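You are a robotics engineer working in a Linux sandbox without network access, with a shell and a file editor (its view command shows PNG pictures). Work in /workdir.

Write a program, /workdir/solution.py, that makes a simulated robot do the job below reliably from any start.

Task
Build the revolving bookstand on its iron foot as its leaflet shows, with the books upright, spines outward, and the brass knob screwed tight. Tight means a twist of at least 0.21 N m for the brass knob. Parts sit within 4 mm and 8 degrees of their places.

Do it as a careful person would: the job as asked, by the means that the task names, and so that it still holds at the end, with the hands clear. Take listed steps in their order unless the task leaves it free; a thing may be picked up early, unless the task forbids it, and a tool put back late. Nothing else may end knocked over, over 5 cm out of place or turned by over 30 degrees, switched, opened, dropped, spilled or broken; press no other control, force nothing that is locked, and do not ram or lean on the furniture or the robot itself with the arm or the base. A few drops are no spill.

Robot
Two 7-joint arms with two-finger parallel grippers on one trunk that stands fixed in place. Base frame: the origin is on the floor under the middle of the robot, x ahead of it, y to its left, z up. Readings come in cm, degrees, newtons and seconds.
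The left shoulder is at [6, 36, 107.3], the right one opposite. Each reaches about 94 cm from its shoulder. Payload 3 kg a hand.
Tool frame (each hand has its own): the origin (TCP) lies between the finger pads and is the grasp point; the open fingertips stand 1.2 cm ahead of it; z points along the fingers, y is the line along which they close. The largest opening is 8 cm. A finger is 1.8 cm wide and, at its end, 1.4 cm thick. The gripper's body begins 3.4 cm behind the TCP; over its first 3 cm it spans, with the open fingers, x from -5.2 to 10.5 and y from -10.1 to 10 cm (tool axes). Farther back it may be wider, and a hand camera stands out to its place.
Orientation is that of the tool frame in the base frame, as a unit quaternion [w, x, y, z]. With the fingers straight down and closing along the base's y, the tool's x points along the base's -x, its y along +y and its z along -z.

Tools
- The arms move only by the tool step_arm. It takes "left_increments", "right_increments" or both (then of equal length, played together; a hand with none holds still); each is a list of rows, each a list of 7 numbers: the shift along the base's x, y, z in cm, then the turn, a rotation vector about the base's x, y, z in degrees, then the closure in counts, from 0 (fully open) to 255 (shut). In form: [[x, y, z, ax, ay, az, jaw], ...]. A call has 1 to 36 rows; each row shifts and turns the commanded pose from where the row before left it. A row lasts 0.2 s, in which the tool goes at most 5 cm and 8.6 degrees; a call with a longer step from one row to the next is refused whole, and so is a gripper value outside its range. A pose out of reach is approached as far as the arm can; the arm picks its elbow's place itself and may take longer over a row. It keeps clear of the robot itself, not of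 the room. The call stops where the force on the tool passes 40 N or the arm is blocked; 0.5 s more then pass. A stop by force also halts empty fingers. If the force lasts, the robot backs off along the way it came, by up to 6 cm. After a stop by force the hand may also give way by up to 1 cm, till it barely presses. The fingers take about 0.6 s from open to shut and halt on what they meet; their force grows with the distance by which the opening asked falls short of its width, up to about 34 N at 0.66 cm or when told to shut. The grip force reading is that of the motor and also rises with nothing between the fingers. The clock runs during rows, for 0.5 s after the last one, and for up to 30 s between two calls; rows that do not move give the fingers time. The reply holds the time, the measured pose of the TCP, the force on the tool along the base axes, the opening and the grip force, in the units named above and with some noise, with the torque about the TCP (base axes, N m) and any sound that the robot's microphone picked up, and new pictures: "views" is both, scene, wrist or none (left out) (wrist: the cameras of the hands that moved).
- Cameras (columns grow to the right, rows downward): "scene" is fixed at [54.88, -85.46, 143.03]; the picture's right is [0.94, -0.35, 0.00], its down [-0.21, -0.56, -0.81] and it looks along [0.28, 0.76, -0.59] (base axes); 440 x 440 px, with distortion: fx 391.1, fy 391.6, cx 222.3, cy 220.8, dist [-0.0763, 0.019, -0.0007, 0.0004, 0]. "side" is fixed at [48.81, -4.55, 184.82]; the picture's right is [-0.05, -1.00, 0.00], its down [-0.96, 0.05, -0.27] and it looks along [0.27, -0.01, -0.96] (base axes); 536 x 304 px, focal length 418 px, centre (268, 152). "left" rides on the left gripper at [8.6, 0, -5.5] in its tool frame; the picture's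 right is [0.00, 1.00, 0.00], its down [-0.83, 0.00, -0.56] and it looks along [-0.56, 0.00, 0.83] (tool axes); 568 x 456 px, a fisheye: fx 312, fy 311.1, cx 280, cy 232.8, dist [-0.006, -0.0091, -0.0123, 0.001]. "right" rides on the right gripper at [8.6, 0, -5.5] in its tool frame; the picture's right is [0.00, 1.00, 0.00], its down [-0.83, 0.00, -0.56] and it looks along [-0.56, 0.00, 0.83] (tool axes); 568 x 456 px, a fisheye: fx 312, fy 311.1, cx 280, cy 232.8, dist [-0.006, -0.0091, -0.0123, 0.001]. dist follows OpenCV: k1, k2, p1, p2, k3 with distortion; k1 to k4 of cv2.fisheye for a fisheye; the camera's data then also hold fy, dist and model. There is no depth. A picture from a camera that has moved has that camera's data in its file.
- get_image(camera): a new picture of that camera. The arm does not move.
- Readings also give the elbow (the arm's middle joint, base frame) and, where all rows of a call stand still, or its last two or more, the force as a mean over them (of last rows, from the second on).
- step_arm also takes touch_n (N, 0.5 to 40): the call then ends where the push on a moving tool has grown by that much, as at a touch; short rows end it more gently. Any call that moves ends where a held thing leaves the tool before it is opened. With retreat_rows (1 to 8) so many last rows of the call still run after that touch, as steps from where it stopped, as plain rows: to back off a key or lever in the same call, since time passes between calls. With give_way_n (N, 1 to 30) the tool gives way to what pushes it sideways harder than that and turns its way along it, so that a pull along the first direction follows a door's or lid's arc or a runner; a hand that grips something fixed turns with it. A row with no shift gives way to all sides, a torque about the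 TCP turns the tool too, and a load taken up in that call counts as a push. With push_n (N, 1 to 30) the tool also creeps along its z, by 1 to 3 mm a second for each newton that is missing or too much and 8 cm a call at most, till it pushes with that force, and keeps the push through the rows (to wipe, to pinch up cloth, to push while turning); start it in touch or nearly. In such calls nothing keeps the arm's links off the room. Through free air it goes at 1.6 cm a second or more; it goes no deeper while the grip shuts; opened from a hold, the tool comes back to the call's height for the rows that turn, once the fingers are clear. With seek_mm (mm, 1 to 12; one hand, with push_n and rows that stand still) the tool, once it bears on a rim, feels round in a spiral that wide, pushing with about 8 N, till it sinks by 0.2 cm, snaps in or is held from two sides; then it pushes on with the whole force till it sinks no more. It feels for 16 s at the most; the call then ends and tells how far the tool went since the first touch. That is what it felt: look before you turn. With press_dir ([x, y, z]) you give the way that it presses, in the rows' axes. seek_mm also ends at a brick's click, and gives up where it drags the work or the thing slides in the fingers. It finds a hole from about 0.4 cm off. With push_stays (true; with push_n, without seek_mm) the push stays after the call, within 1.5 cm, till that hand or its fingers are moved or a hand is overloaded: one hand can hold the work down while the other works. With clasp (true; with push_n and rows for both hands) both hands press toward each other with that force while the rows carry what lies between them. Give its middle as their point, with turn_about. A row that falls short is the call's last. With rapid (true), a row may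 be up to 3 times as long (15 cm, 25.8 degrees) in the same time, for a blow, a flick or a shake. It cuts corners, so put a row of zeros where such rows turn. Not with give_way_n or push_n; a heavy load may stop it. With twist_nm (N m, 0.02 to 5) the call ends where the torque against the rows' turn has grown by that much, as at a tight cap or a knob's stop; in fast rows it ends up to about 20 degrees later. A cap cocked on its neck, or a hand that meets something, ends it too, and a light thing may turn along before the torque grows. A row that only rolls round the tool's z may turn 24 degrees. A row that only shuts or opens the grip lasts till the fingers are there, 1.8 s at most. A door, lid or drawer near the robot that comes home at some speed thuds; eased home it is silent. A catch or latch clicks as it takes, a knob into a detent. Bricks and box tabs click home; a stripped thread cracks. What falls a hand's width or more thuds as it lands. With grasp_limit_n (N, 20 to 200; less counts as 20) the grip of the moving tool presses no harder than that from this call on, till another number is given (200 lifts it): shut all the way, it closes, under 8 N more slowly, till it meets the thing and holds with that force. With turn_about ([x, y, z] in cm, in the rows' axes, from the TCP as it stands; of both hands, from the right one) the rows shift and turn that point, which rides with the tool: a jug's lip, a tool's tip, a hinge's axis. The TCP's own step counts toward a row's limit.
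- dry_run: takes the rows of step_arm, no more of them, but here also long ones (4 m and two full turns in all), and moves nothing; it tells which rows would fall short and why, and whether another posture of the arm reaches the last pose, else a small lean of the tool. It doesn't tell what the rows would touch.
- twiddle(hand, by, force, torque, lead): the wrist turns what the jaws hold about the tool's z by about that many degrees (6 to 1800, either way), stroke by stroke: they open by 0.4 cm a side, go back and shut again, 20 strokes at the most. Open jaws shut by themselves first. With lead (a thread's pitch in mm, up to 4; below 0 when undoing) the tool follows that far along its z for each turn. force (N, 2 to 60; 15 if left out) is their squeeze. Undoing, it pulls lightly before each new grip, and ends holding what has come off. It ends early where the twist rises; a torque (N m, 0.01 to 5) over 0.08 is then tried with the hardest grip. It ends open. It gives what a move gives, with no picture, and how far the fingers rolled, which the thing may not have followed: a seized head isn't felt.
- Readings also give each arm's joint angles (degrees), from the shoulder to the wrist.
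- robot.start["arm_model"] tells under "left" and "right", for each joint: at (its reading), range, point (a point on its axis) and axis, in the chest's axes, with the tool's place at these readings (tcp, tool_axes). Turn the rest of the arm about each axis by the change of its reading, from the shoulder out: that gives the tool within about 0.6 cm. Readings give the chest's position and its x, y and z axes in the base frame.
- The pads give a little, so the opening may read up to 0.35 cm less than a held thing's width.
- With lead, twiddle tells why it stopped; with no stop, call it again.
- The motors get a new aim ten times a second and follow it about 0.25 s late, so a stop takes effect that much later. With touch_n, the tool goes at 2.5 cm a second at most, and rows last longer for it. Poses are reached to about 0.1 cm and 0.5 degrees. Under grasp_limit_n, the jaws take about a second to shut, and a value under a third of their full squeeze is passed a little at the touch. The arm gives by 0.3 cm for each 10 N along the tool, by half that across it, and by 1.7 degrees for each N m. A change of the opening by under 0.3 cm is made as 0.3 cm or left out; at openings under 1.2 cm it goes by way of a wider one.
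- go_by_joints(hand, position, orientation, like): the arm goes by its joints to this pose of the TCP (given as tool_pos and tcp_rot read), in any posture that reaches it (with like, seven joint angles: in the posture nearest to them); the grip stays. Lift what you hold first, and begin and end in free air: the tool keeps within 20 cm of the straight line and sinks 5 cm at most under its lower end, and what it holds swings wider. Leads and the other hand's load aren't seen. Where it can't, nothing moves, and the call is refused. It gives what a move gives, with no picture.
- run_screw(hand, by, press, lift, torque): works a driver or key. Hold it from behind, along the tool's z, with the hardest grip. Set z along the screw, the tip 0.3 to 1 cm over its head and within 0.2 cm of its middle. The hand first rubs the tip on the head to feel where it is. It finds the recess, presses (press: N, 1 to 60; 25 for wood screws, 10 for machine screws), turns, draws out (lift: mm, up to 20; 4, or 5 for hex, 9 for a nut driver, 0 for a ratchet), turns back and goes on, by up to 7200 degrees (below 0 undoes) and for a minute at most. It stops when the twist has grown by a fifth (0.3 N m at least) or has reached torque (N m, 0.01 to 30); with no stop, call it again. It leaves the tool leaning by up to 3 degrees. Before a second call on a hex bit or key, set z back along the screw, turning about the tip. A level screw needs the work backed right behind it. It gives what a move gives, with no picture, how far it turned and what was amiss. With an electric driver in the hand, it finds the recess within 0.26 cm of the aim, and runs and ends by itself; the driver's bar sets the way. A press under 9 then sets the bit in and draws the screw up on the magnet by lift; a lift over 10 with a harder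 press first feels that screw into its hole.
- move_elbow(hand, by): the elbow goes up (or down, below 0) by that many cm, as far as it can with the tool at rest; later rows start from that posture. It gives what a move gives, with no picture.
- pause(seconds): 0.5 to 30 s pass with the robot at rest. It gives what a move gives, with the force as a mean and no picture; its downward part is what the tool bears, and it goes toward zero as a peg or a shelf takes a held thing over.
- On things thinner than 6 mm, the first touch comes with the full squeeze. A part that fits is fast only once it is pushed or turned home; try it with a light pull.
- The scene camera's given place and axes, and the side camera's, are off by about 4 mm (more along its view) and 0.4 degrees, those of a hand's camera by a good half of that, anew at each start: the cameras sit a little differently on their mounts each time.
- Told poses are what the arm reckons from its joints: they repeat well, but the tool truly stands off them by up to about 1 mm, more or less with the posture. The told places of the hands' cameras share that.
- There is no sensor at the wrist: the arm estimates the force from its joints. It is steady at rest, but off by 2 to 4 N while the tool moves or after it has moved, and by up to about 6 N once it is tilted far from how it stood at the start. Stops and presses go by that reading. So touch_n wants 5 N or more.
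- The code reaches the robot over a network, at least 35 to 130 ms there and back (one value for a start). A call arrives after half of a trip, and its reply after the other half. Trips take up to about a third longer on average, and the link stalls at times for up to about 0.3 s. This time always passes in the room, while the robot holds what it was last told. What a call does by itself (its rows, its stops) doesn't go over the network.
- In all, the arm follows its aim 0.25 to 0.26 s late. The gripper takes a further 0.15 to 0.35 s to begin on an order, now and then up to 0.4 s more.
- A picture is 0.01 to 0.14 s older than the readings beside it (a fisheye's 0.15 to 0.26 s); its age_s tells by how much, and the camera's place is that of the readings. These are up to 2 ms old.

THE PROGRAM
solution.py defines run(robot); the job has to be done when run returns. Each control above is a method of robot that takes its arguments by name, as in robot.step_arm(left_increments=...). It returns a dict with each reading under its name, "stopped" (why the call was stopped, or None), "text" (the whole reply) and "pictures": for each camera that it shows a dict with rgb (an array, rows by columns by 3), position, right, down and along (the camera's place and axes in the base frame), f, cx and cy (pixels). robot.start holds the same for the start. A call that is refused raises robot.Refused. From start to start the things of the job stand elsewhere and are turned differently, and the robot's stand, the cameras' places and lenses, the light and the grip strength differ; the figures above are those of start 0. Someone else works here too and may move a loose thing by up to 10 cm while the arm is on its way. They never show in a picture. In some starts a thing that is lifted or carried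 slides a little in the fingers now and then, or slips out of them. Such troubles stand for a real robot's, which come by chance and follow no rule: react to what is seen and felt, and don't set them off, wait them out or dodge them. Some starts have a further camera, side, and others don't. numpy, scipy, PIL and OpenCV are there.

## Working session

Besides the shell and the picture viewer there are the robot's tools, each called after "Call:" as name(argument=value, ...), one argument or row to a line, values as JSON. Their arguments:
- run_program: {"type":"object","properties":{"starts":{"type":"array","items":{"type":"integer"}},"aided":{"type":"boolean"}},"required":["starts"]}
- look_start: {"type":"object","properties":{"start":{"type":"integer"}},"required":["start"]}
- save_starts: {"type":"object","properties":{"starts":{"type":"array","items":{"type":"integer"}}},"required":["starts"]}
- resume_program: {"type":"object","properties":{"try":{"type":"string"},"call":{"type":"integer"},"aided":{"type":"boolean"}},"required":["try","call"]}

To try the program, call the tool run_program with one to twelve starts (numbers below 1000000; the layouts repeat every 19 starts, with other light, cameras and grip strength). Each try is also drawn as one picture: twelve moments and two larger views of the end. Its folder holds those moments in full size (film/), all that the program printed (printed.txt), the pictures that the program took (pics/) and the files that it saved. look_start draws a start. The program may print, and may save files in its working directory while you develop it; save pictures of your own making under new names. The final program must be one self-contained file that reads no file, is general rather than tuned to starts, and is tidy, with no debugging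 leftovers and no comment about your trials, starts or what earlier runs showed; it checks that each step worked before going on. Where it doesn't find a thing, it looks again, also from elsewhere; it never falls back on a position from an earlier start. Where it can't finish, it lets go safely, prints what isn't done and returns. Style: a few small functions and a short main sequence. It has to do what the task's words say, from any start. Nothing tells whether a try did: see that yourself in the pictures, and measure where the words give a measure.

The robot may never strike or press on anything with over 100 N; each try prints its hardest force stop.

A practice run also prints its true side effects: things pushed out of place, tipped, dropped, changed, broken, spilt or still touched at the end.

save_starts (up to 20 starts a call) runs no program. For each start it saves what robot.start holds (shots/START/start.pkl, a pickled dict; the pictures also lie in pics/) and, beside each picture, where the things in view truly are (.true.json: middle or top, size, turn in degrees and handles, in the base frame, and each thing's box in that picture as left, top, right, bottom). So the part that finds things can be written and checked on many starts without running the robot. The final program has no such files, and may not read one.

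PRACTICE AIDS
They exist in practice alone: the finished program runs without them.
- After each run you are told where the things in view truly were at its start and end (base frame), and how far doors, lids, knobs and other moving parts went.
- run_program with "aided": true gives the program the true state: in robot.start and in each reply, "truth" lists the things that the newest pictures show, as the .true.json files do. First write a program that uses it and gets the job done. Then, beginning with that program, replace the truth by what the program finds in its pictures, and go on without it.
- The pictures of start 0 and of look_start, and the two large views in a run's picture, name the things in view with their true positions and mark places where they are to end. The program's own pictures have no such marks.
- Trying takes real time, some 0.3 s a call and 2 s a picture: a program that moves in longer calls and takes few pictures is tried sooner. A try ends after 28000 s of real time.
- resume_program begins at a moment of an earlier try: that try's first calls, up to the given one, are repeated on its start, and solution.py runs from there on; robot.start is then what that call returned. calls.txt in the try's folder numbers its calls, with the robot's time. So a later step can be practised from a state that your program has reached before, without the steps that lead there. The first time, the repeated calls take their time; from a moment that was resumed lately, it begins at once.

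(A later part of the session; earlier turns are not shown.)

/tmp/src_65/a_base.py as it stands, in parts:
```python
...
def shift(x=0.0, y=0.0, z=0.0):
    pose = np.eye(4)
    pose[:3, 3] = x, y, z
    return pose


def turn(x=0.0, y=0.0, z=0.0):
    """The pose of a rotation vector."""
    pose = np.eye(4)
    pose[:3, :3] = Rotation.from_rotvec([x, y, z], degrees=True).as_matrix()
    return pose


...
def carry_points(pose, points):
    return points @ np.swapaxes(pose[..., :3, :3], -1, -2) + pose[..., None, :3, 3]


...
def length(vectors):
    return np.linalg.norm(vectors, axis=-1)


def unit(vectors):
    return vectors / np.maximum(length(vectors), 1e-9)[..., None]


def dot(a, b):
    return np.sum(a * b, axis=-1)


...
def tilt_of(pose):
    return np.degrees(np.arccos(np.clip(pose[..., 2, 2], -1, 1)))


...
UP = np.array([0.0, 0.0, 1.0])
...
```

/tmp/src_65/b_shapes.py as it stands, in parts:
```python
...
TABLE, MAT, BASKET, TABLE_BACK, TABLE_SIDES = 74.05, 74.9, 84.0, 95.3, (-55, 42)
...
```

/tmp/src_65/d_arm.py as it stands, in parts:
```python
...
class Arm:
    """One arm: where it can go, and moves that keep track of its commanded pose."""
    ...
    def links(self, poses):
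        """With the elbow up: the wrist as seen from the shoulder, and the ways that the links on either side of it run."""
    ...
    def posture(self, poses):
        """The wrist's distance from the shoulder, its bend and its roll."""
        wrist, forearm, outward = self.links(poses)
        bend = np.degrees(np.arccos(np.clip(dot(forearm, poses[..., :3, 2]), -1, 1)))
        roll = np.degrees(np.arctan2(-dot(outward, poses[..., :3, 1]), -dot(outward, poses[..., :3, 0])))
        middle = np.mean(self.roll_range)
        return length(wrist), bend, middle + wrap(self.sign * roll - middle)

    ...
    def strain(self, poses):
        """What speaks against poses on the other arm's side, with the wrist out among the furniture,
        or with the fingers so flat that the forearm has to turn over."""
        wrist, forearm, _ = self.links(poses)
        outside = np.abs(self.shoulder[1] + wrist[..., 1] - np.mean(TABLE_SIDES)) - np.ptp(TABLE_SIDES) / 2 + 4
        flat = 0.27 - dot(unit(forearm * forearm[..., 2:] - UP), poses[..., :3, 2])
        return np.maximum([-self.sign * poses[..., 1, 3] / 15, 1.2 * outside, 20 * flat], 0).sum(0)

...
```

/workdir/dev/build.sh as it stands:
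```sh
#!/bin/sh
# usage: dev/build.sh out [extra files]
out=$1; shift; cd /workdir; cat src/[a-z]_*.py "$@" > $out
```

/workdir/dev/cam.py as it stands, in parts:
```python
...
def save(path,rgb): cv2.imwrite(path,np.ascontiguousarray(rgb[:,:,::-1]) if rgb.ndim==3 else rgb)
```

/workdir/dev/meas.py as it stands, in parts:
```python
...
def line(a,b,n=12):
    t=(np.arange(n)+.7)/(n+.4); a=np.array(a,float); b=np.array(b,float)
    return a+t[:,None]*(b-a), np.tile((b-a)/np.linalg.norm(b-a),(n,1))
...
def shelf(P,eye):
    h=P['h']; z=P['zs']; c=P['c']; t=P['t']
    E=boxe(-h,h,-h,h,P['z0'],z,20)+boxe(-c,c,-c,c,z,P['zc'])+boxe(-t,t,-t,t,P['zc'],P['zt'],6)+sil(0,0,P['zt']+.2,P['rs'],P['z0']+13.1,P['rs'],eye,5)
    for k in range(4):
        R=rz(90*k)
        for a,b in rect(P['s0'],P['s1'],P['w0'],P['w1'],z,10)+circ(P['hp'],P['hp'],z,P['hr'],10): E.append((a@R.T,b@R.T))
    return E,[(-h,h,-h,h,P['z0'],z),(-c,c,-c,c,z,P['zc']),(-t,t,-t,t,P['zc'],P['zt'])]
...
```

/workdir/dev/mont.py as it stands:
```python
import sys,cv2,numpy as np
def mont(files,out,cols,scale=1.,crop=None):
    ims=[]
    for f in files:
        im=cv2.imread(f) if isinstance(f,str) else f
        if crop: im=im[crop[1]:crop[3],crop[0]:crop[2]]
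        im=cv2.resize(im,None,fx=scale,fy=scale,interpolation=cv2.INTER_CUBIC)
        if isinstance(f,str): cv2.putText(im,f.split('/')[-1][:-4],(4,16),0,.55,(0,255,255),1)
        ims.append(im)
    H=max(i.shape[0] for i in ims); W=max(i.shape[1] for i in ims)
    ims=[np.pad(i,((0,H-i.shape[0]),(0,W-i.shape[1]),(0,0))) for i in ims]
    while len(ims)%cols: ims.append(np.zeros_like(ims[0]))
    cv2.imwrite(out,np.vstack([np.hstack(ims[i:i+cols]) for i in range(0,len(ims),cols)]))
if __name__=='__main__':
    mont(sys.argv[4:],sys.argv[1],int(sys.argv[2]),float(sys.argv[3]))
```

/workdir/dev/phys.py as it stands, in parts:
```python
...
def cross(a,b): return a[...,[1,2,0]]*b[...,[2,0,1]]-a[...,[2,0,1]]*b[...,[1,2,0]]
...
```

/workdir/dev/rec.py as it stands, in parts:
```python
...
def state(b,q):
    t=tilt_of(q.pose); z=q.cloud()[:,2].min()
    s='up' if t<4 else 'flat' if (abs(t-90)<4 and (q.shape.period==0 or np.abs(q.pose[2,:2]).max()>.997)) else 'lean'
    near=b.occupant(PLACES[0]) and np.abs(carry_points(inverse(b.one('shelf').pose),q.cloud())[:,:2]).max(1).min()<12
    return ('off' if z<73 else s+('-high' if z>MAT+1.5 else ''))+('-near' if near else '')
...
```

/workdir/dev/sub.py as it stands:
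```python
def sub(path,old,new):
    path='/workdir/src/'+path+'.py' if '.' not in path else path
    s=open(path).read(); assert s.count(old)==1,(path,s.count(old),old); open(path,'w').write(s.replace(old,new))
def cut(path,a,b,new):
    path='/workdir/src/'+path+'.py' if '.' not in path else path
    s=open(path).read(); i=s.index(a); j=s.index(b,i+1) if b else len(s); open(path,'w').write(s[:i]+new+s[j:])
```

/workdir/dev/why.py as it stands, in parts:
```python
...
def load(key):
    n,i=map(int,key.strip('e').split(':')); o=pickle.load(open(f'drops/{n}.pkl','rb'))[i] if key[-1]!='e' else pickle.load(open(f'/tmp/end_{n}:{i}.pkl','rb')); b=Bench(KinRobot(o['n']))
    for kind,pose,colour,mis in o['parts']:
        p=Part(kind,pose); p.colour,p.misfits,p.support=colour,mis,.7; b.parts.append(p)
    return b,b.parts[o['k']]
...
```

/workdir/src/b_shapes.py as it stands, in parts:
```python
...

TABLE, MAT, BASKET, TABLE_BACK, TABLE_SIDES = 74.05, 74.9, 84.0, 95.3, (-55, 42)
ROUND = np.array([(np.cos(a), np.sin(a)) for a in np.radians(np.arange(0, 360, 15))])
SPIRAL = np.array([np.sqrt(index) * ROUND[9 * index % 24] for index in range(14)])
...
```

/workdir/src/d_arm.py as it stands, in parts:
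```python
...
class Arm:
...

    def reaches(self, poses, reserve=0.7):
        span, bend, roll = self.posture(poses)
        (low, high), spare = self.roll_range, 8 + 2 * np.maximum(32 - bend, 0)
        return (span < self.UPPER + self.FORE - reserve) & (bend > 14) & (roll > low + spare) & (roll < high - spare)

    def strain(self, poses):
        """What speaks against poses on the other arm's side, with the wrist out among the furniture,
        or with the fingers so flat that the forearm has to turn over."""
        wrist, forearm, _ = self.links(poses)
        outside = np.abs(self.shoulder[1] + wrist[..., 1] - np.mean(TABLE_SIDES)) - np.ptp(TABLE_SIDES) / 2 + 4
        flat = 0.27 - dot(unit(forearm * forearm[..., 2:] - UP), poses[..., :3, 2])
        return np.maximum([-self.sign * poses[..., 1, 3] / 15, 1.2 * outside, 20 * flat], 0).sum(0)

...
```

```bash
cd /workdir; ls dev | tr '\n' ' ' | cut -c1-1500; echo; cat dev/kin.py | cut -c1-220 | head -90
```

```text
P_left.pkl P_right.pkl _a.py _b.py _e.py ba.py ba0.py build.sh cam.py ck.py dr.py drop.py drops dv.py e1.py e2.py e3.py e4.py e5.py e6.py e7.py e8.py e9.py fallen.pkl fin.py fl.py jt.py k1.py k2.py k3.py kall.sh kin.py kl.sh kn.py kv.py kview.py lay lc.sh lg.sh log.py m1.py m2.py m3.py m4.py m5.py m6.py m7.py meas.py mkset.py mont.py off.py old_turn p1.py phys.py pics.py pr.py pt.py pt2.py pv.py rall.sh rec.py recs.py rep.py res.py resurvey.py rs.py rs1.py s1.py s2.py sl.py sl2.py sl3.py sl4.py slides.py st.py sub.py t1.py t10.py t11.py t12.py t2.py t20.py t21.py t22.py t2b.py t3.py t4.py t5.py t6.py t7.py t8.py t9.py tp.py tq.py tr.py watch.py why.py why2.py why3.py x1.py x1a.py x1b.py x2.py x2b.py x3.py x4.py x5.py x5lib.py x6.py x7.py x8.py x9.py xlib.py xv.sh 

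"""kinematic harness: python3 dev/kin.py [-v] starts..."""
import sys,traceback
from off import *
import off
G=off.__dict__
VERB='-v' in sys.argv
class Refused(Exception): pass
class KinRobot:
    Refused=Refused
    def __init__(s,n):
        s.start=pickle.load(open(f'/workdir/shots/{n%19 if not os.path.exists(f"/workdir/shots/{n}") else n}/start.pkl','rb'))
        s.pose={}; s.open={'left':8.,'right':8.}; s.t=0; s.calls=0; s.pics=0; s.hits={}; s.carried=0
        for side in('left','right'): s.pose[side]=Arm(s,side).pose
    def reply(s,stopped=None):
        r={'stopped':stopped,'time':s.t,'text':''}
        for side,p in s.pose.items():
            x,y,z,w=Rotation.from_matrix(p[:3,:3]).as_quat()
            r.update({side+'_tcp_rot':[w,x,y,z],side+'_tool_pos':list(p[:3,3]),side+'_opening':s.open[side],side+'_ft_force':[0,0,0],side+'_ft_torque':[0,0,0],side+'_joint angles':[0]*7,side+'_gripper_force':0})
        return r
    def note(s,key):
        key=(s.doing,)+key; s.hits[key]=s.hits.get(key,0)+1
    def check(s,side):
        arm=next(a for a in s.bench.arms if a.side==side); p=s.pose[side]
        if not arm.reaches(p,0.1) and '-r' in sys.argv and (len(LOG),s.doing)!=getattr(s,'lastr',0): s.lastr=len(LOG),s.doing; print('   ',LOG[-1:],s.doing,side,p[:3,3],'yaw %.0f lean %.0f'%(arm.coordinates(p)[5],180-til
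        sp,bd,rl=arm.posture(p); bad=[w for w,b in zip(('span','bend','roll'),(sp>71.9,False,bd>14 and not arm.roll_range[0]+4<rl<arm.roll_range[1]-4)) if b]
        if bad: s.note((side,'unreachable',*bad))
        boxes=hand_boxes(s.open[side])
        for q in s.bench.parts:
            if q is arm.load or q is getattr(s,'dragging',0): continue
            if length(q.middle()-p[:3,3])<q.shape.radius+22:
                pts=carry_points(inverse(p)@q.pose,q.shape.sparse)
                if inside(pts,boxes,-0.12 if s.jaw<255 else -0.2).any() and not('push_home' in s.doing and q.kind=='book') and not(s.doing=='pick' and s.jaw==255): s.note((side,'hand',q.kind))
                if arm.load and length(q.middle()-p[:3,3])<q.shape.radius+14 and 'insert' not in s.doing and 'screw' not in s.doing and 'turn_stand' not in s.doing:
                    pts=carry_points(inverse(q.pose)@p@arm.hold,arm.load.shape.sparse)
                    if inside(pts,q.shape.cores,-0.15).any() and 'rack' not in q.kind and q.kind!='mat': s.note((side,'load',arm.load.kind,q.kind))
        o='left' if side=='right' else 'right'
        if length(s.pose[o][:3,3]-p[:3,3])<35 and inside(carry_points(inverse(s.pose[o])@p,hand_cloud(8.)),hand_boxes(s.open[o]),.6).any(): s.note((side,'other hand'))
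    def step_arm(s,left_increments=None,right_increments=None,**o):
        side,rows=('left',left_increments) if left_increments else ('right',right_increments)
        s.calls+=1; s.t+=.6; assert 1<=len(rows)<=36
        s.doing='>'.join(f.name for f in traceback.extract_stack() if f.name in('pick','carry','insert','screw_on','turn_stand','push_home','slide_in','release','set_down','park','tour','steady_stand','travel','drag'))
        arm=next(a for a in s.bench.arms if a.side==side)
        for r in rows:
            r=np.array(r); roll=abs(r[3:6]@s.pose[side][:3,2])>length(r[3:6])*.9999
            assert length(r[:3])<=5 and length(r[3:6])<=(24 if roll else 8.6),(r,s.doing)
            s.t+=max(.2,length(r[:3])/2.5) if 'touch_n' in o else .2
            if arm.load: s.carried+=max(.2,length(r[:3])/2.5) if 'touch_n' in o else .2
            s.jaw=r[6]; want=8*(1-r[6]/255)
            if r[6]==255 and s.open[side]>want:
                fr=sys._getframe()
                while fr and 'plan' not in fr.f_locals: fr=fr.f_back
                if not arm.load and fr: s.open[side]=float(fr.f_locals['plan'].width)
            else: s.open[side]=want
            s.pose[side]=nudged(s.pose[side],r[:6]); s.check(side)
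        return s.reply()
    def get_image(s,camera): s.pics+=1; s.t+=.1; return {'pictures':{camera:None}}
    def twiddle(s,**k): s.t+=20; s.open[k['hand']]=3.8; return s.reply('the twist at the wrist rose to the torque asked for')
class DView:
    def __init__(s,*a): pass
    def explain(s,*a): pass
def dfit(parts,*a,**k):
    for p in parts: p.support,p.seen=.7,30
def install(n,edit=None):
    def recognise(self,views):
        if not self.parts:
            for kind,pose,colour,mis in pickle.load(open(f'/workdir/dev/lay/{n}.pkl','rb')):
                p=Part(kind,pose); p.colour,p.misfits,p.support=colour,mis,.7; self.parts.append(p)
            if edit: edit(self)
        self.name_bays(); return True
    Bench.recognise=recognise
G.update(Sweep=lambda *a:1,View=DView,fit=dfit,read_book=lambda *a:None)
LOG=[]
_follow=G['follow']; _init=Bench.__init__; _push=G['push_home']
def init(self,robot): _init(self,robot); robot.bench=self
Bench.__init__=init
def follow(bench,plan):
    h=plan.pose@plan.grasp
    if not plan.goal.place: MOVES.append((plan.part.pose[:3,3],plan.pose[:3,3]))
    LOG.append('%s%s:%s%s'%(plan.arm.side[0].upper(),plan.part.kind[:3],'ok' if plan.goal.place else 'aside','(%d)'%round(180-tilt_of(h)) if tilt_of(h)<178 else ''))
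    if VERB: print(LOG[-1],'cost %.1f'%plan.cost,plan.part.pose[:3,3],'->',plan.pose[:3,3],'t=%.0f'%bench.robot.t,flush=True)
    if len(LOG)>60 or (len(LOG)>4 and len(set(LOG[-4:]))==1 and 'aside' in LOG[-1]): raise SystemError('loop')
    return _follow(bench,plan)
G['follow']=follow
_drag0=G['drag']
def drag0(b,plan):
    if 'rec.py' not in sys.argv[0]: LOG.append('DRAG')
    b.robot.dragging=plan.part; _drag0(b,plan); b.robot.dragging=None
G['drag']=drag0
def draw(b,name):
    im=np.full((50*9,105*9,3),255,np.uint8); px=lambda P:np.int32(np.c_[(45-P[:,1])*9,(100-P[:,0])*9])
```

```bash
cd /workdir/dev && cat off.py | head -12; cat > fk.py <<'E'
from off import *
import glob
ST=pickle.load(open('/workdir/shots/0/start.pkl','rb'))
class R: start=ST
ARMS={s:Arm(R,s) for s in('left','right')}
def fk(side,J):
    m=ST['arm_model'][side]; T=shift(*ST['chest position']); pts=[]
    for a,p,ax,j in zip(m['at'],m['point'],m['axis'],J):
        pts.append(carry_points(T,np.array([p],float))[0])
        T=T@shift(*p)@turn(*unit(np.array(ax,float))*(j-a))@shift(*-np.array(p))
    t=shift(*m['tcp']); t[:3,:3]=np.array(m['tool_axes']).T
    return T@t,np.array(pts)
def up(arm,p):
    w,f,_=arm.links(p); return dot(unit(f*f[...,2:]-UP),p[...,:3,2])
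if __name__=='__main__':
    print(ST['arm_model']['left']['range'], fk('left',ST['left_joint angles'])[0].round(2), fk('left',ST['left_joint angles'])[1][3])
    for d in sorted(glob.glob('/workdir/keep/0[56]*')):
        try: S=pickle.load(open(d+'/state.pkl','rb'))
        except Exception: continue
        last=-9
        for c,s,J,pos in S.get('joints') or []:
            p,pts=fk(s,J); u=up(ARMS[s],p)
            if (u<0.1 or abs(J[4])>90 or J[5]<5 or abs(pts[3,1])>60):
                if c>last+6 and not('113' in d and c>345): print(d[-12:],c,s[0],np.int32(J),np.int32(pos),'lean %.0f up %.2f bend %.0f'%(180-tilt_of(p),u,ARMS[s].posture(p)[1]),'elbow',np.int32(pts[3]),'wrist',np.int32(pts[5]))
                last=c
E
python3 fk.py 2>&1 | cut -c1-200 | head -60
```

```text
"""offline helpers"""
import sys,os,glob,json,pickle,subprocess,time
sys.path.insert(0,'/workdir/dev')
subprocess.run(['/workdir/dev/build.sh','/tmp/lib_%d.py'%os.getpid()]); exec(compile(open('/tmp/lib_%d.py'%os.getpid()).read(),'/tmp/lib_%d.py'%os.getpid(),'exec'))
from cam import loadpic
from mont import mont
np.set_printoptions(precision=2,suppress=True,linewidth=160)
class FakeRobot:
    start=pickle.load(open('/workdir/shots/0/start.pkl','rb'))
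def _camtool():
    p=FakeRobot.start['pictures']['left']; a=Arm(FakeRobot,'left'); return inverse(a.pose)@View(p,a).told
CAMTOOL=_camtool()
[[-164.0, 164.0], [-99.0, 99.0], [-164.0, 164.0], [6.0, 174.0], [-164.0, 164.0], [-33.0, 179.0], [-209.0, 119.0]] [[ -1.     0.    -0.    55.32]
 [  0.     1.     0.    14.29]
 [  0.     0.    -1.   101.95]
 [  0.     0.     0.     1.  ]] [ 14.48  32.36 138.63]
/051_start82 305 l [ 27  60 -23  77 -59  28 -81] [84 26 80] lean 53 up 0.10 bend 40 elbow [ 35  24 116] wrist [68 23 95]
/051_start82 369 l [ 36  64 -36  80 -43  21 -87] [84 26 80] lean 53 up 0.09 bend 40 elbow [ 34  21 114] wrist [67 22 94]
/051_start82 441 l [-12  54  26  87  77  30  50] [80 18 82] lean 60 up -0.06 bend 44 elbow [ 36  39 119] wrist [66 28 97]
/051_start83 363 r [-54  47  33 117  64  41  32] [ 62 -45  76] lean 60 up 0.10 bend 60 elbow [ 26 -56 123] wrist [ 51 -55  93]
/054_start90 46 l [ 36  57 -23  75 -61   2 -80] [82  2 88] lean 52 up 0.12 bend 15 elbow [ 32  20 118] wrist [ 66  12 100]
/054_start90 1244 r [ -81   98   61  130 -163   28 -120] [ 57 -23  77] lean 57 up -0.61 bend 43 elbow [ 17 -65  98] wrist [ 44 -39  84]
/055_start90 46 l [ 36  57 -23  75 -60   2 -80] [82  2 88] lean 52 up 0.12 bend 15 elbow [ 32  20 117] wrist [ 67  12 100]
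/055_start93 108 r [  18   31  -25  122   91   26 -113] [ 64 -43  81] lean 30 up 0.09 bend 17 elbow [ 28 -32 130] wrist [ 53 -40 100]
/055_start94 491 l [  -6   48   15   89   82   37 -126] [80 20 85] lean 60 up -0.02 bend 45 elbow [ 35  36 122] wrist [ 66  30 100]
/055_start94 681 l [-21  31  17 123  79  32  40] [63 34 80] lean 45 up 0.06 bend 40 elbow [ 28  42 130] wrist [53 39 99]
/055_start94 803 l [ 58  59 -18  75 -77  29 -60] [ 66 -18  83] lean 59 up -0.01 bend 38 elbow [ 24  10 116] wrist [ 51 -10  97]
/055_start94 945 r [ 16  21   7 130  92  18 -90] [ 57 -15  83] lean 35 up 0.01 bend 21 elbow [ 24 -29 133] wrist [ 47 -18 103]
/055_start94 1022 r [ -73   85   66  126 -160   17 -113] [ 60 -21  83] lean 61 up -0.52 bend 41 elbow [ 22 -64 106] wrist [ 49 -40  90]
/056_start96 426 l [ -64   63   58  115    9   43 -115] [62 30 81] lean 60 up 0.39 bend 70 elbow [ 25  60 117] wrist [55 46 95]
058_start100 291 l [-19  78  55  73  13  14 -88] [85 10 84] lean 60 up 0.01 bend 39 elbow [ 38  40 109] wrist [69 21 94]
065_start109 47 l [ 38  57 -25  76 -55   1 -84] [82  2 88] lean 52 up 0.11 bend 15 elbow [ 32  20 118] wrist [ 66  12 100]
066_start113 285 l [ -70   67   63  134 -162   38  -83] [60 27 80] lean 53 up -0.50 bend 30 elbow [ 23  62 115] wrist [46 39 94]
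066_start113 339 l [  19   33  -20  136  -36  -24 -105] [61 29 80] lean 31 up 0.07 bend 4 elbow [ 29  30 129] wrist [45 37 94]
```

```bash
cd /workdir && grep -l dry_run runs/*/calls.txt | head -5; grep -l dry_run dev/*.py; f=$(grep -l dry_run runs/*/calls.txt | head -1); head -c 1200 $(dirname $f)/printed.txt; python3 - <<'E'
import cv2,glob,numpy as np,json
ims=[]
for n in range(0,19):
    f=glob.glob(f'/workdir/shots/{n}/pics/*scene.png')
    if f:
        j=json.load(open(f[0][:-4]+'.json')); print(n,j.get('position'),j.get('along'))
E
```

```text
runs/003_start0/calls.txt
runs/024_start19/calls.txt
dev/e1.py
 ->[ 70 -36 104] right t 2.0 p [ 70.04 -36.01 104.  ] rpy [ -0.3 -29.8   0.1] F [-1.4, 0.7, 0.5] T [0.03, 0.04, -0.14] open 8.0 gf 0.1 J [1.2, 7.5, -1.2, 125.2, -0.1, 17.5, 0.2] stop None
right hand would fall short: row 8 (row 8: the arm is stretched; short by 1.7 cm and 0.0 degrees; no clear posture reaches the last pose from here)
 ->[ 88 -31  92] right t 4.7 p [ 87.93 -31.09  92.08] rpy [  0.2 -30.2  -0.2] F [-1.1, 0.1, -0.4] T [0.2, 0.11, -0.18] open 8.0 gf 0.0 J [4.9, 47.1, -1.8, 81.0, -1.7, 21.8, 5.5] stop None
 ->[ 98 -17  94] right t 6.7 p [ 94.63 -21.63  93.25] rpy [  0.3 -30.    0. ] F [-1.3, 0.7, -2.1] T [0.16, 0.09, 0.17] open 8.0 gf 0.0 J [11.0, 74.1, -3.6, 29.8, -2.4, 46.6, 12.1] stop None
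 ->[ 98 -27  94] right t 8.4 p [ 94.73 -21.88  93.29] rpy [  0.3 -30.2  -0.1] F [-0.2, 0.7, -0.2] T [-0.1, 0.16, 0.07] open 8.0 gf 0.1 J [10.7, 75.4, -3.6, 27.4, -2.2, 47.5, 11.8] stop None
 ->[ 98 -37  94] right t 9.5 p [ 95.31 -25.78  93.4 ] rpy [  0.3 -30.1  -0.1] F [-0.7, -0.1, -1.5] T [-0.09, -0.03, -0.13] open 8.0 gf 0.1 J [7.8, 75.8, -2.9, 26.5, -1.1, 47.8, 8.4] stop None
 ->[ 98 -46  94] right t 10.6 p [ 95.83 -31.34  93.72] rpy [  0.2 -30.3   0.1] F [-0.6, 0.8, -1.0] T [0.0 [54.88, -85.46, 143.03] [0.28, 0.7558, -0.5919]
1 [33.42, -74.92, 200.76] [0.3408, 0.4584, -0.8208]
2 [52.85, -68.45, 171.16] [0.2812, 0.4898, -0.8253]
3 [45.0, -60.82, 168.11] [0.3411, 0.4741, -0.8117]
4 [30.33, 55.18, 179.08] [0.3457, -0.5706, -0.7449]
5 [74.53, -118.45, 165.94] [-0.033, 0.8008, -0.598]
6 [99.45, -74.23, 155.19] [-0.2927, 0.6081, -0.7379]
7 [42.15, -81.21, 150.16] [0.4515, 0.644, -0.6176]
8 [85.23, -80.03, 158.9] [-0.1575, 0.6413, -0.7509]
9 [61.21, -85.32, 146.59] [0.2055, 0.7692, -0.605]
10 [60.99, -70.02, 161.86] [0.2152, 0.6251, -0.7502]
11 [43.34, -54.45, 172.77] [0.3995, 0.4169, -0.8165]
12 [-42.83, -159.97, 205.71] [0.5484, 0.6679, -0.5031]
13 [77.0, -90.28, 141.37] [-0.0119, 0.8128, -0.5825]
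14 [33.58, -91.34, 164.23] [0.3809, 0.6575, -0.6501]
15 [46.41, -58.53, 171.71] [0.3215, 0.4361, -0.8405]
16 [20.88, 64.61, 138.13] [0.5308, -0.6512, -0.5424]
17 [69.03, -72.2, 161.45] [0.1209, 0.6254, -0.7709]
18 [48.76, -63.8, 169.68] [0.3147, 0.5043, -0.8041]
```

```bash
cd /workdir && python3 - <<'E'
import cv2,glob,numpy as np,json
ims=[]
for n in (12,5):
    f=glob.glob(f'/workdir/shots/{n}/pics/*scene.png')[0]; j=json.load(open(f[:-4]+'.json')); im=cv2.imread(f); s=640/im.shape[0]
    im=cv2.resize(im,None,fx=s,fy=s,interpolation=cv2.INTER_CUBIC); im=np.uint8(255*(im/255.)**.6)
    Rm=np.array([j['right'],j['down'],j['along']])
    def px(P):
        l=(np.array(P,float)-j['position'])@Rm.T; return np.int32(s*(l[:,:2]/l[:,2:]*j['f']+(j['cx'],j['cy'])))
    cv2.polylines(im,[px([(6,36,107),(23,62,115),(46,39,94),(60,27,80)])],False,(0,0,255),2)
    cv2.polylines(im,[px([(23,62,115),(23,62,0)])],False,(0,255,0),1)
    ims.append(im)
cv2.imwrite('v/a.png',np.hstack(ims))
E
```

```text
(no output)
```

View /workdir/v/a.png

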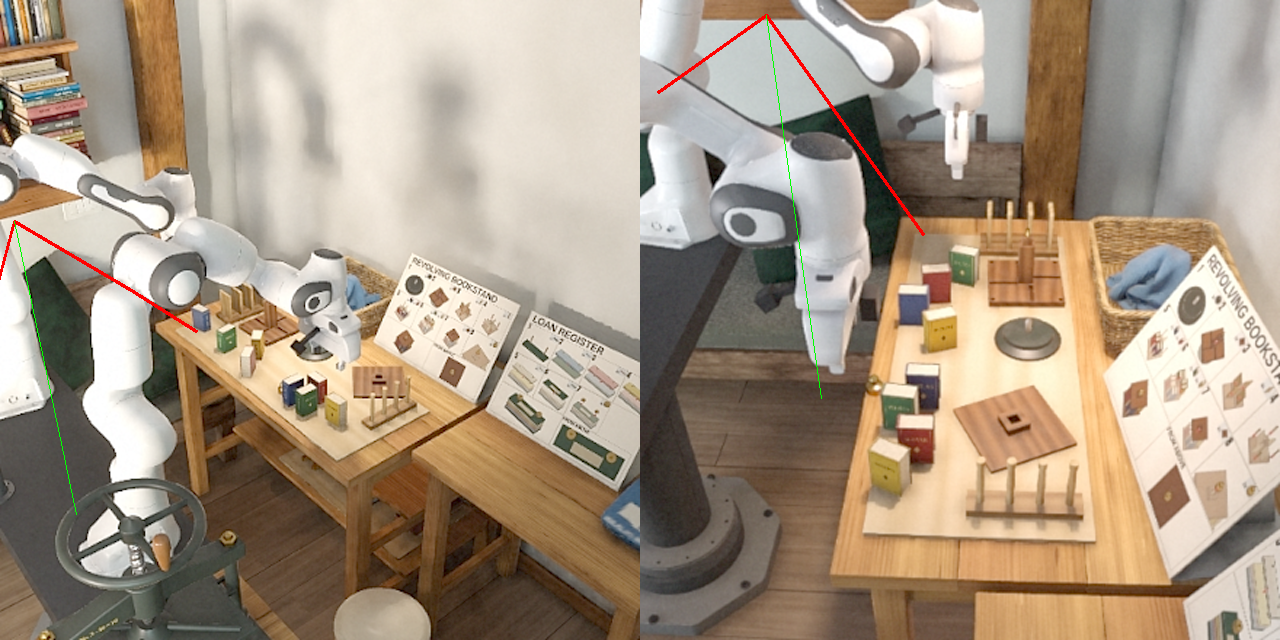

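```bash
cd /workdir/dev && cat > fk2.py <<'E'
from fk import *
D=[]
for d in sorted(glob.glob('/workdir/keep/0[56]*')):
    try: S=pickle.load(open(d+'/state.pkl','rb'))
    except Exception: continue
    for c,s,J,pos in (S.get('joints') or []):
        p,pts=fk(s,J); a=ARMS[s]; w=unit(pts[5]-a.shoulder); e=pts[3]-a.shoulder; u=unit(UP-w*w[2]); o=np.cross(u,w)*a.sign
        sw=np.degrees(np.arctan2(e@o,e@u)); f=-p[:3,2]; pl=np.degrees(np.arctan2(f@o,f@u))
        D.append((a.sign,sw,pl,up(a,p),180-tilt_of(p),a.sign*pts[3,1],a.sign*pts[5,1],J[6],J[4],c,int(d.split('start')[1]),pts[3,0],pts[3,2],*pos,a.posture(p)[2]))
np.save('/tmp/D.npy',np.array(D))
E
python3 fk2.py; python3 - <<'E'
import numpy as np,cv2
D=np.load('/tmp/D.npy'); print(len(D)); np.set_printoptions(precision=1,suppress=True,linewidth=200)
def plot(x,y,xr,yr,c):
    im=np.full((420,420,3),255,np.uint8); X=(x-xr[0])/(xr[1]-xr[0])*420; Y=420-(y-yr[0])/(yr[1]-yr[0])*420
    for k in range(7): cv2.line(im,(70*k,0),(70*k,420),(220,220,220)); cv2.line(im,(0,70*k),(420,70*k),(220,220,220))
    for a,b,cc in zip(X,Y,c): cv2.circle(im,(int(a),int(b)),2,(0,0,255) if cc else (255,0,0),-1)
    return im
cv2.imwrite('/workdir/v/a.png',np.hstack([plot(D[:,2],D[:,1],(-90,90),(-90,90),D[:,3]<0.27),plot(D[:,-1],D[:,1],(-225,135),(-90,90),D[:,4]>20),plot(D[:,6],D[:,5],(0,60),(10,70),D[:,0]>0)]))
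L=D[(D[:,0]>0)&(D[:,5]>50)]; seen=set()
for r in L[np.argsort(-L[:,5])]:
    k=(r[10],r[9]//25)
    if k not in seen and len(seen)<14: seen.add(k); print(r[1:])
E
```

```text
22327
[  60.3   33.5   -0.5   53.    62.3   39.3  -83.1 -162.6  285.   113.    23.4  116.    60.    27.2   81.    -0.8]
[  55.3   28.4   -0.5   52.    61.3   38.8  -75.1 -162.2  496.   113.    23.1  119.    58.2   27.7   80.9    0.4]
[  50.1   57.5    0.5   60.5   60.7   49.7 -115.     9.8  434.    96.    24.   119.    62.8   33.3   84.2 -145.3]
[  50.6   57.7    0.4   59.7   60.    46.8 -114.3   10.3  424.    96.    25.   118.8   63.    30.7   83.6 -145.5]
[ 52.2   0.1   0.9   0.1  59.   51.1  20.3 -46.2 158.   90.    1.4 130.   48.   48.1 105.8 -16.2]
[ 44.3   0.4   0.8   0.3  56.2  50.6  16.2 -41.2 212.  112.    1.3 132.5  48.   48.1 104.9 -16.4]
[ 43.8  -0.2   0.9   0.2  55.8  50.4  15.8 -40.5 206.   90.    1.1 132.8  47.9  48.1 105.8 -16.1]
[ 42.3  -0.    0.9   0.   55.3  50.3  15.2 -39.2 106.   90.    1.3 133.2  48.1  48.  105.8 -15.8]
[  53.1   58.6    0.4   58.8   53.7   40.3 -105.3    7.7  489.   100.    32.4  114.9   73.9   23.8   85.4 -132.8]
[ 38.   -0.3   0.9   0.2  53.4  49.7  12.8 -36.1 241.   93.    1.  134.5  47.9  47.9 105.8 -15.6]
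[ 37.1   0.    0.8   0.   53.1  49.9  11.5 -35.3 428.   91.    1.1 134.7  48.   48.1 105.6 -16.4]
[ 36.9  -0.4   0.8   0.3  53.   49.6  12.1 -35.5 767.   90.    1.2 134.8  48.1  47.9 105.6 -15.7]
[  37.    -0.1    0.9    0.    52.9   49.7   11.7  -34.9 1106.    94.     0.9  134.8   47.8   48.   105.9  -16. ]
[ 35.5   0.    0.8   0.1  52.3  49.6  10.9 -34.  443.   83.    0.9 135.1  47.8  48.  105.6 -16.1]
```

View /workdir/v/a.png

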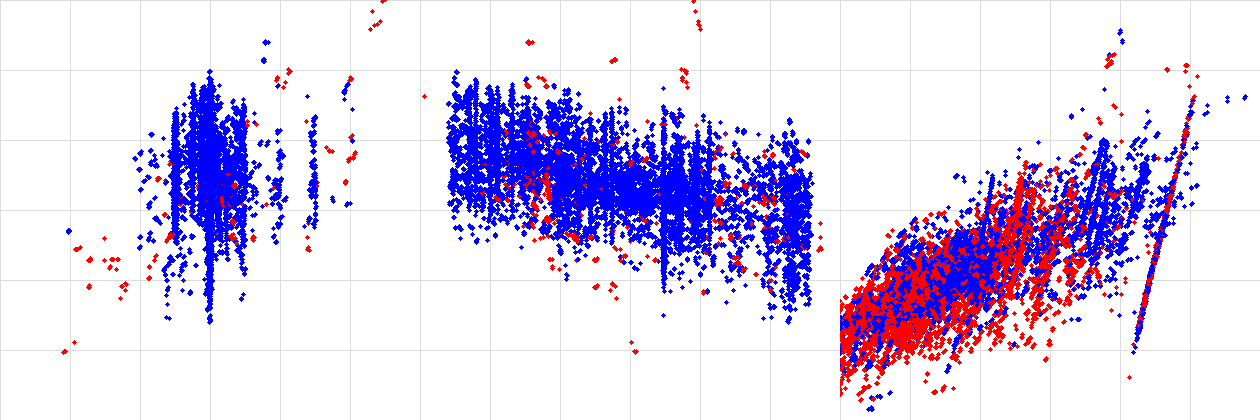

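```bash
cd /workdir/dev && cat > fk3.py <<'E'
from fk import *
def sw(a,pts):
    w=unit(pts[5]-a.shoulder); e=pts[3]-a.shoulder; u=unit(UP-w*w[2]); o=np.cross(u,w)*a.sign
    return np.degrees(np.arctan2(e@o,e@u))
P=[]
for d in sorted(glob.glob('/workdir/keep/0[56]*')):
    try: S=pickle.load(open(d+'/state.pkl','rb'))
    except Exception: continue
    last=-99; prev={}
    for c,s,J,pos in (S.get('joints') or []):
        p,pts=fk(s,J); a=ARMS[s]; w,f,_=a.links(p); ab=np.degrees(np.arccos(dot(unit(w),p[:3,2]))-np.arccos(dot(unit(w),f)))
        if ab<6:
            if c>last+30 and not('113' in d and c>345): print(d[-12:],c,s[0],np.int32(J),np.int32(pos),'lean %.0f up %.2f ab %.0f sw %.0f'%(180-tilt_of(p),up(a,p),ab,sw(a,pts)),'elbow',np.int32(pts[3]))
            last=c
        if abs(pos[1])>47 and pos[0]<49 and s in prev and prev[s][2][0]>50: P.append((prev[s][0],sw(a,pts),abs(pts[3,1]),prev[s][1][2]))
        prev[s]=(sw(a,pts),J,pos)
P=np.array(P)
for lo in range(-30,60,10):
    k=(P[:,0]>=lo)&(P[:,0]<lo+10)
    if k.any(): print(lo,k.sum(),'after: mean %.0f max %.0f'%(P[k,1].mean(),P[k,1].max()),'elbow y max %.0f'%P[k,2].max(),'J3 before %.0f..%.0f'%(P[k,3].min(),P[k,3].max()))
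E
python3 fk3.py | cut -c1-170; grep -l move_elbow ../runs/*/calls.txt | head
```

```text
/054_start90 47 l [ 40  70 -33  59 -66   2 -75] [85  0 85] lean 60 up 0.01 ab 5 sw -31 elbow [ 33  18 111]
/054_start90 1244 r [ -81   98   61  130 -163   28 -120] [ 57 -23  77] lean 57 up -0.61 ab -33 sw 91 elbow [ 17 -65  98]
/055_start90 47 l [ 39  71 -33  58 -65   2 -76] [85  0 84] lean 60 up 0.01 ab 5 sw -32 elbow [ 33  18 110]
/055_start94 945 r [ 16  21   7 130  92  18 -90] [ 57 -15  83] lean 35 up 0.01 ab 3 sw 3 elbow [ 24 -29 133]
/055_start94 1022 r [ -73   85   66  126 -160   17 -113] [ 60 -21  83] lean 61 up -0.52 ab -25 sw 78 elbow [ 22 -64 106]
065_start109 48 l [ 41  71 -36  60 -59   0 -79] [85  0 85] lean 60 up 0.01 ab 5 sw -35 elbow [ 33  18 111]
066_start113 285 l [ -70   67   63  134 -162   38  -83] [60 27 80] lean 53 up -0.50 ab -30 sw 60 elbow [ 23  62 115]
066_start113 339 l [  19   33  -20  136  -36  -24 -105] [61 29 80] lean 31 up 0.07 ab 4 sw -12 elbow [ 29  30 129]
-30 21 after: mean 17 max 37 elbow y max 53 J3 before -48..119
-20 36 after: mean 11 max 26 elbow y max 48 J3 before -34..48
-10 104 after: mean 9 max 19 elbow y max 45 J3 before -30..25
0 378 after: mean 0 max 25 elbow y max 48 J3 before -24..98
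10 248 after: mean -6 max 35 elbow y max 52 J3 before 14..95
20 141 after: mean -12 max 30 elbow y max 50 J3 before 23..77
30 89 after: mean -4 max 52 elbow y max 59 J3 before 32..96
40 54 after: mean -11 max 44 elbow y max 56 J3 before 44..82
50 7 after: mean 10 max 38 elbow y max 53 J3 before 56..65
```

```bash
cd /workdir/dev && cat sub.py; cat rall.sh; cat rec.py | cut -c1-260; cat res.py | cut -c1-240; ls /tmp/r*.txt /tmp/rec* 2>/dev/null | tail -8
```

```text
def sub(path,old,new):
    path='/workdir/src/'+path+'.py' if '.' not in path else path
    s=open(path).read(); assert s.count(old)==1,(path,s.count(old),old); open(path,'w').write(s.replace(old,new))
def cut(path,a,b,new):
    path='/workdir/src/'+path+'.py' if '.' not in path else path
    s=open(path).read(); i=s.index(a); j=s.index(b,i+1) if b else len(s); open(path,'w').write(s[:i]+new+s[j:])
#!/bin/sh
# rall.sh tag [selectors]
cd /workdir/dev; t=$1; shift; rm -f drops/res_$t?.pkl; export OMP_NUM_THREADS=1
(timeout ${T:-570} python3 rec.py ${t}0 "$@" half0 & timeout ${T:-570} python3 rec.py ${t}1 "$@" half1; wait) 2>&1 | tail -4; python3 recs.py $t -h | cut -c1-700
"""python3 rec.py [-v] tag (all|half0|half1|fails:tag|n:i ...) [kind=..] : recovery from sampled drops"""
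import kin,phys,io
from kin import *
from dv import picture,tile
IMS=[]
A=[a for a in sys.argv[1:] if a[0]!='-']; tag=A[0]; kinds=[a[5:] for a in A if a.startswith('kind=')]
D={(n,i):o for n in range(38,57) for i,o in enumerate(pickle.load(open(f'drops/{n}.pkl','rb')))}
if os.path.exists('drops/real.pkl'): D.update({(0,i):o for i,o in enumerate(pickle.load(open('drops/real.pkl','rb')))})
keys=list(D)
for a in A[1:]:
    if a.startswith('fails:'): F={k for f in glob.glob(f'drops/res_{a[6:]}*.pkl') for k,r in pickle.load(open(f,'rb')).items() if r['out']!='ok' or r['hits']}; keys=[k for k in keys if k in F]
    elif a.startswith('half'): keys=keys[int(a[4])::2]
named=[tuple(map(int,a.split(':'))) for a in A[1:] if a[0].isdigit()]
keys=[k for k in named or keys if not kinds or D[k]['parts'][D[k]['k']][0] in kinds]
def state(b,q):
    t=tilt_of(q.pose); z=q.cloud()[:,2].min()
    s='up' if t<4 else 'flat' if (abs(t-90)<4 and (q.shape.period==0 or np.abs(q.pose[2,:2]).max()>.997)) else 'lean'
    near=b.occupant(PLACES[0]) and np.abs(carry_points(inverse(b.one('shelf').pose),q.cloud())[:,:2]).max(1).min()<12
    return ('off' if z<73 else s+('-high' if z>MAT+1.5 else ''))+('-near' if near else '')
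_check=KinRobot.check; _travel=Bench.travel; _kfollow=G['follow']; RES={}
class Finished(Exception): pass
def travel(self,arm,end,alone=True):
    if self.robot.watch: return _travel(self,arm,end,alone)
    arm.aim=arm.pose=self.robot.pose[arm.side]=end
    if arm.load: arm.load.pose=end@arm.hold
def home(b):
    for a in b.arms: a.aim=a.pose=b.robot.pose[a.side]=hand_pose(48,48*a.sign,105)
def follow(b,plan):
    b.robot.watch=plan.part is b.fallen; home(b)
    try: _kfollow(b,plan)
    finally:
        if plan.part is b.fallen: LOG[-1]='*'+LOG[-1]
        elif plan.goal.place: LOG[-1]='.'
        b.robot.watch=False; home(b)
    if plan.part is b.fallen and plan.goal.place: raise Finished
_drag=G['drag']
def drag(b,plan):
    b.robot.watch=True; home(b); q=plan.part; before=q.middle(); b.robot.dragging=q; lean=state(b,q)[:4]
    LOG.append('%s%s:drag%.0f%s'%('*'*(q is b.fallen),q.kind[:3],length((plan.poses[-1]@shift(z=q.shape.height/2))[:3,3]-UP*q.shape.height/2),'(lean)'*(lean=='lean')))
    try: _drag(b,plan)
    finally: b.robot.dragging=None; b.robot.watch=False; home(b)
    if lean=='lean' or b.relief([q],0).clearance(q.pose[None],q.shape.sparse)>.1: q.pose=phys.settle(q,[p for p in b.parts if p is not q])
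    MOVES.append((before,q.middle()))
G['drag']=drag
G['follow']=follow; Bench.travel=travel
KinRobot.check=lambda s,side: s.watch and _check(s,side)
def survey(self):
    self.surveyed=True
    if buf.getvalue().count('\n')>0: raise SystemError(buf.getvalue()[:30])
Bench.survey=survey
for key in keys:
    o=D[key]; R=KinRobot(o['n']); R.watch=False; LOG.clear(); MOVES.clear(); t0=time.time(); S={}
    def init(self,robot):
        kin._init(self,robot); robot.bench=self; home(self)
        for kind,pose,colour,mis in o['parts']:
            p=Part(kind,pose); p.colour,p.misfits,p.support=colour,mis,.7; self.parts.append(p)
        self.fallen=self.parts[o['k']]; S['state']=state(self,self.fallen)
        if named: S['c']=self.fallen.twin(); IMS.append(picture(self,self.fallen,'%d:%d'%key+' (%.0f,%.0f,%.0f)'%tuple(self.fallen.middle()),o['held']))
        if 'off' in S['state']: raise SystemError('off')
        if self.fallen in self.placed() or S['state']=='up': raise Finished
    Bench.__init__=init; buf=io.StringIO()
    try:
        with contextlib.redirect_stdout(sys.stdout if VERB else buf): G['run'](R)
        out='ok' if 'Done.' in buf.getvalue() else 'FAIL '+buf.getvalue().split('\n')[0][:40]
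    except Finished: out='ok'
    except SystemError as e: out='FAIL %s'%e
    RES[key]=r=dict(kind=R.bench.fallen.kind,state=S['state'],out=out,log=' '.join(LOG).replace('. ','.'),hits=[(k[0].split('>')[0],*k[2:],v) for k,v in R.hits.items()],cpu=time.time()-t0)
    if named:
        pickle.dump(dict(n=o['n'],k=R.bench.parts.index(R.bench.fallen),parts=[(p.kind,p.pose,p.colour,p.misfits) for p in R.bench.parts]),open('/tmp/end_%d:%d.pkl'%key,'wb'))
        print('%d:%d'%key,r['kind'],r['state'],r['out'][:20],r['log'],*r['hits'],'%.0fs'%r['cpu'])
        if '-e' in sys.argv: IMS[-1]=picture(R.bench,R.bench.fallen,'%d:%d end'%key+' (%.0f,%.0f,%.0f)'%tuple(R.bench.fallen.middle()),shift(*S['c'].middle()))
        cv2.imwrite('/workdir/v/a.png',tile(IMS,5))
    else: pickle.dump(RES,open(f'drops/res_{tag}.pkl','wb'))
"""python3 res.py RUN call [addon.py] -> builds solution.py that restores the bench state of that moment"""
import sys,base64,subprocess
from rep import *
R=Run(sys.argv[1]); x=R.snap(int(sys.argv[2])); print('state of',x['tag'],x['call'])
st=dict(parts=[(k,p.tolist(),c,float(s),m.tolist()) for k,p,c,s,m in x['parts']],arms={s:dict(mount=d['mount'].tolist(),hold=None if d['hold'] is None else d['hold'].tolist(),load=d['load']) for s,d in x['arms'].items()})
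model=json.loads(json.dumps(FakeRobot.start['arm_model'],default=lambda o:o.tolist()))
open('/tmp/_res.py','w').write('''
_ARM_MODEL = %r
_STATE = %r
_init0 = Bench.__init__
def _restore(B, robot):
    _init0(B, robot); B.surveyed = True
    for k, p, c, s, m in _STATE["parts"]:
        q = Part(k, np.array(p)); q.colour, q.support, q.misfits = c, s, np.array(m); B.parts.append(q)
        if c: q.shape = BOUND_BOOK
    for a in B.arms:
        d = _STATE["arms"][a.side]; a.mount = np.array(d["mount"]); a.jaw = int(np.clip(round(255 * (1 - a.opening / 8)), 0, 255))
        if d["load"] is not None:
            a.load, a.hold, a.jaw = B.parts[d["load"]], np.array(d["hold"]), 255; a.source = a.load.pose; a.load.pose = a.pose @ a.hold; _S["hold0"] = a.hold
    if "_fix" in globals(): _fix(B)
Bench.__init__ = _restore
'''%(model,st))
subprocess.run(['/workdir/dev/build.sh','solution.py','dev/log.py','/tmp/_res.py',*['dev/'+a for a in sys.argv[3:]]])
/tmp/rall_c.txt
/tmp/re.txt
```

```bash
cd /workdir/dev && ls -lt drops/res_* | head -6; cat recs.py | cut -c1-200; python3 - <<'E'
from sub import *
cut('d_arm','    def reaches(self','    def strain(self','''    def keeps_elbow_in(self, poses):
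        """Whether the forearm needn't turn over, and the elbow, swung into line with the fingers, misses the wall shelf."""
        (wrist, forearm, _), fingers = self.links(poses), poses[..., :3, 2]
        way, span = unit(wrist), length(wrist)
        cosine = np.minimum((span ** 2 + self.UPPER ** 2 - self.FORE ** 2) / (2 * span * self.UPPER), 1)
        swung = unit(dot(fingers, way)[..., None] * way - fingers)
        elbow_y = self.shoulder[1] + self.UPPER * (cosine * way[..., 1] + np.sqrt(1 - cosine ** 2) * swung[..., 1])
        return (dot(way, forearm - fingers) > -0.03) & (elbow_y < WALL_SHELF - 12)

    def reaches(self, poses, reserve=0.7):
        span, bend, roll = self.posture(poses)
        (low, high), spare = self.roll_range, 8 + 2 * np.maximum(32 - bend, 0)
        return ((span < self.UPPER + self.FORE - reserve) & (bend > 14) & self.keeps_elbow_in(poses)
                & (roll > low + spare) & (roll < high - spare))

''')
sub('d_arm','or with the fingers so flat that the forearm has to turn over.','or with the fingers nearly as flat as the forearm.')
sub('b_shapes','TABLE, MAT, BASKET, TABLE_BACK, TABLE_SIDES = 74.05, 74.9, 84.0, 95.3, (-55, 42)\n','TABLE, MAT, BASKET = 74.05, 74.9, 84.0\nTABLE_BACK, TABLE_SIDES, WALL_SHELF = 95.3, (-55, 42), 68\n')
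E
python3 - <<'E'
import pickle,os
S=pickle.load(open('/workdir/keep/066_start113/state.pkl','rb'))
x=[s for s in S['snaps'] if s['call']==283][0]
R=pickle.load(open('drops/real.pkl','rb')); print(len(R),R[0].keys())
k=[i for i,p in enumerate(x['parts']) if p[0]=='divider' and abs(p[1][2,2])<.5][0]
R.append(dict(n=56,k=k,parts=[(a,b,c,e) for a,b,c,d,e in x['parts']],held=x['parts'][k][1])); pickle.dump(R,open('drops/real.pkl','wb')); print(len(R)-1)
E
```

```text
-rw-r--r-- 1 agent agent 13237 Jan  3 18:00 drops/res_e0.pkl
-rw-r--r-- 1 agent agent  9793 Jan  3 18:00 drops/res_e1.pkl
-rw-r--r-- 1 agent agent 22454 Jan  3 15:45 drops/res_d1.pkl
-rw-r--r-- 1 agent agent 22457 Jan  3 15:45 drops/res_d0.pkl
-rw-r--r-- 1 agent agent 22325 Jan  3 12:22 drops/res_c1.pkl
-rw-r--r-- 1 agent agent 22182 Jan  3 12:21 drops/res_c0.pkl
"""python3 recs.py tag [-l] : statistics"""
import sys,glob,pickle,collections
R={}
for f in glob.glob(f'/workdir/dev/drops/res_{sys.argv[1]}*.pkl'): R.update(pickle.load(open(f,'rb')))
C=collections.defaultdict(list)
for k,r in R.items(): C[r['kind'],r['state']].append((k,r))
print(len(R),'fails',sum(r['out']!='ok' for r in R.values()),'hits',sum(bool(r['hits']) for r in R.values()),'cpu %.0f'%sum(r['cpu'] for r in R.values()))
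for c,L in sorted(C.items()):
    F=['%d:%d'%k for k,r in sorted(L) if r['out']!='ok']; H=['%d:%d'%k for k,r in sorted(L) if r['hits']]
    if F or H or '-a' in sys.argv: print(*c,len(L),'hops %.1f'%(sum(r['log'].count('*') for k,r in L)/len(L)),'F',len(F),*F[:6],'H',len(H),*H[:4])
if '-h' in sys.argv: print(collections.Counter(h[:-1] for r in R.values() for h in r['hits']).most_common(25))Traceback (most recent call last):
  File "<stdin>", line 4, in <module>
FileNotFoundError: [Errno 2] No such file or directory: 'drops/real.pkl'
```

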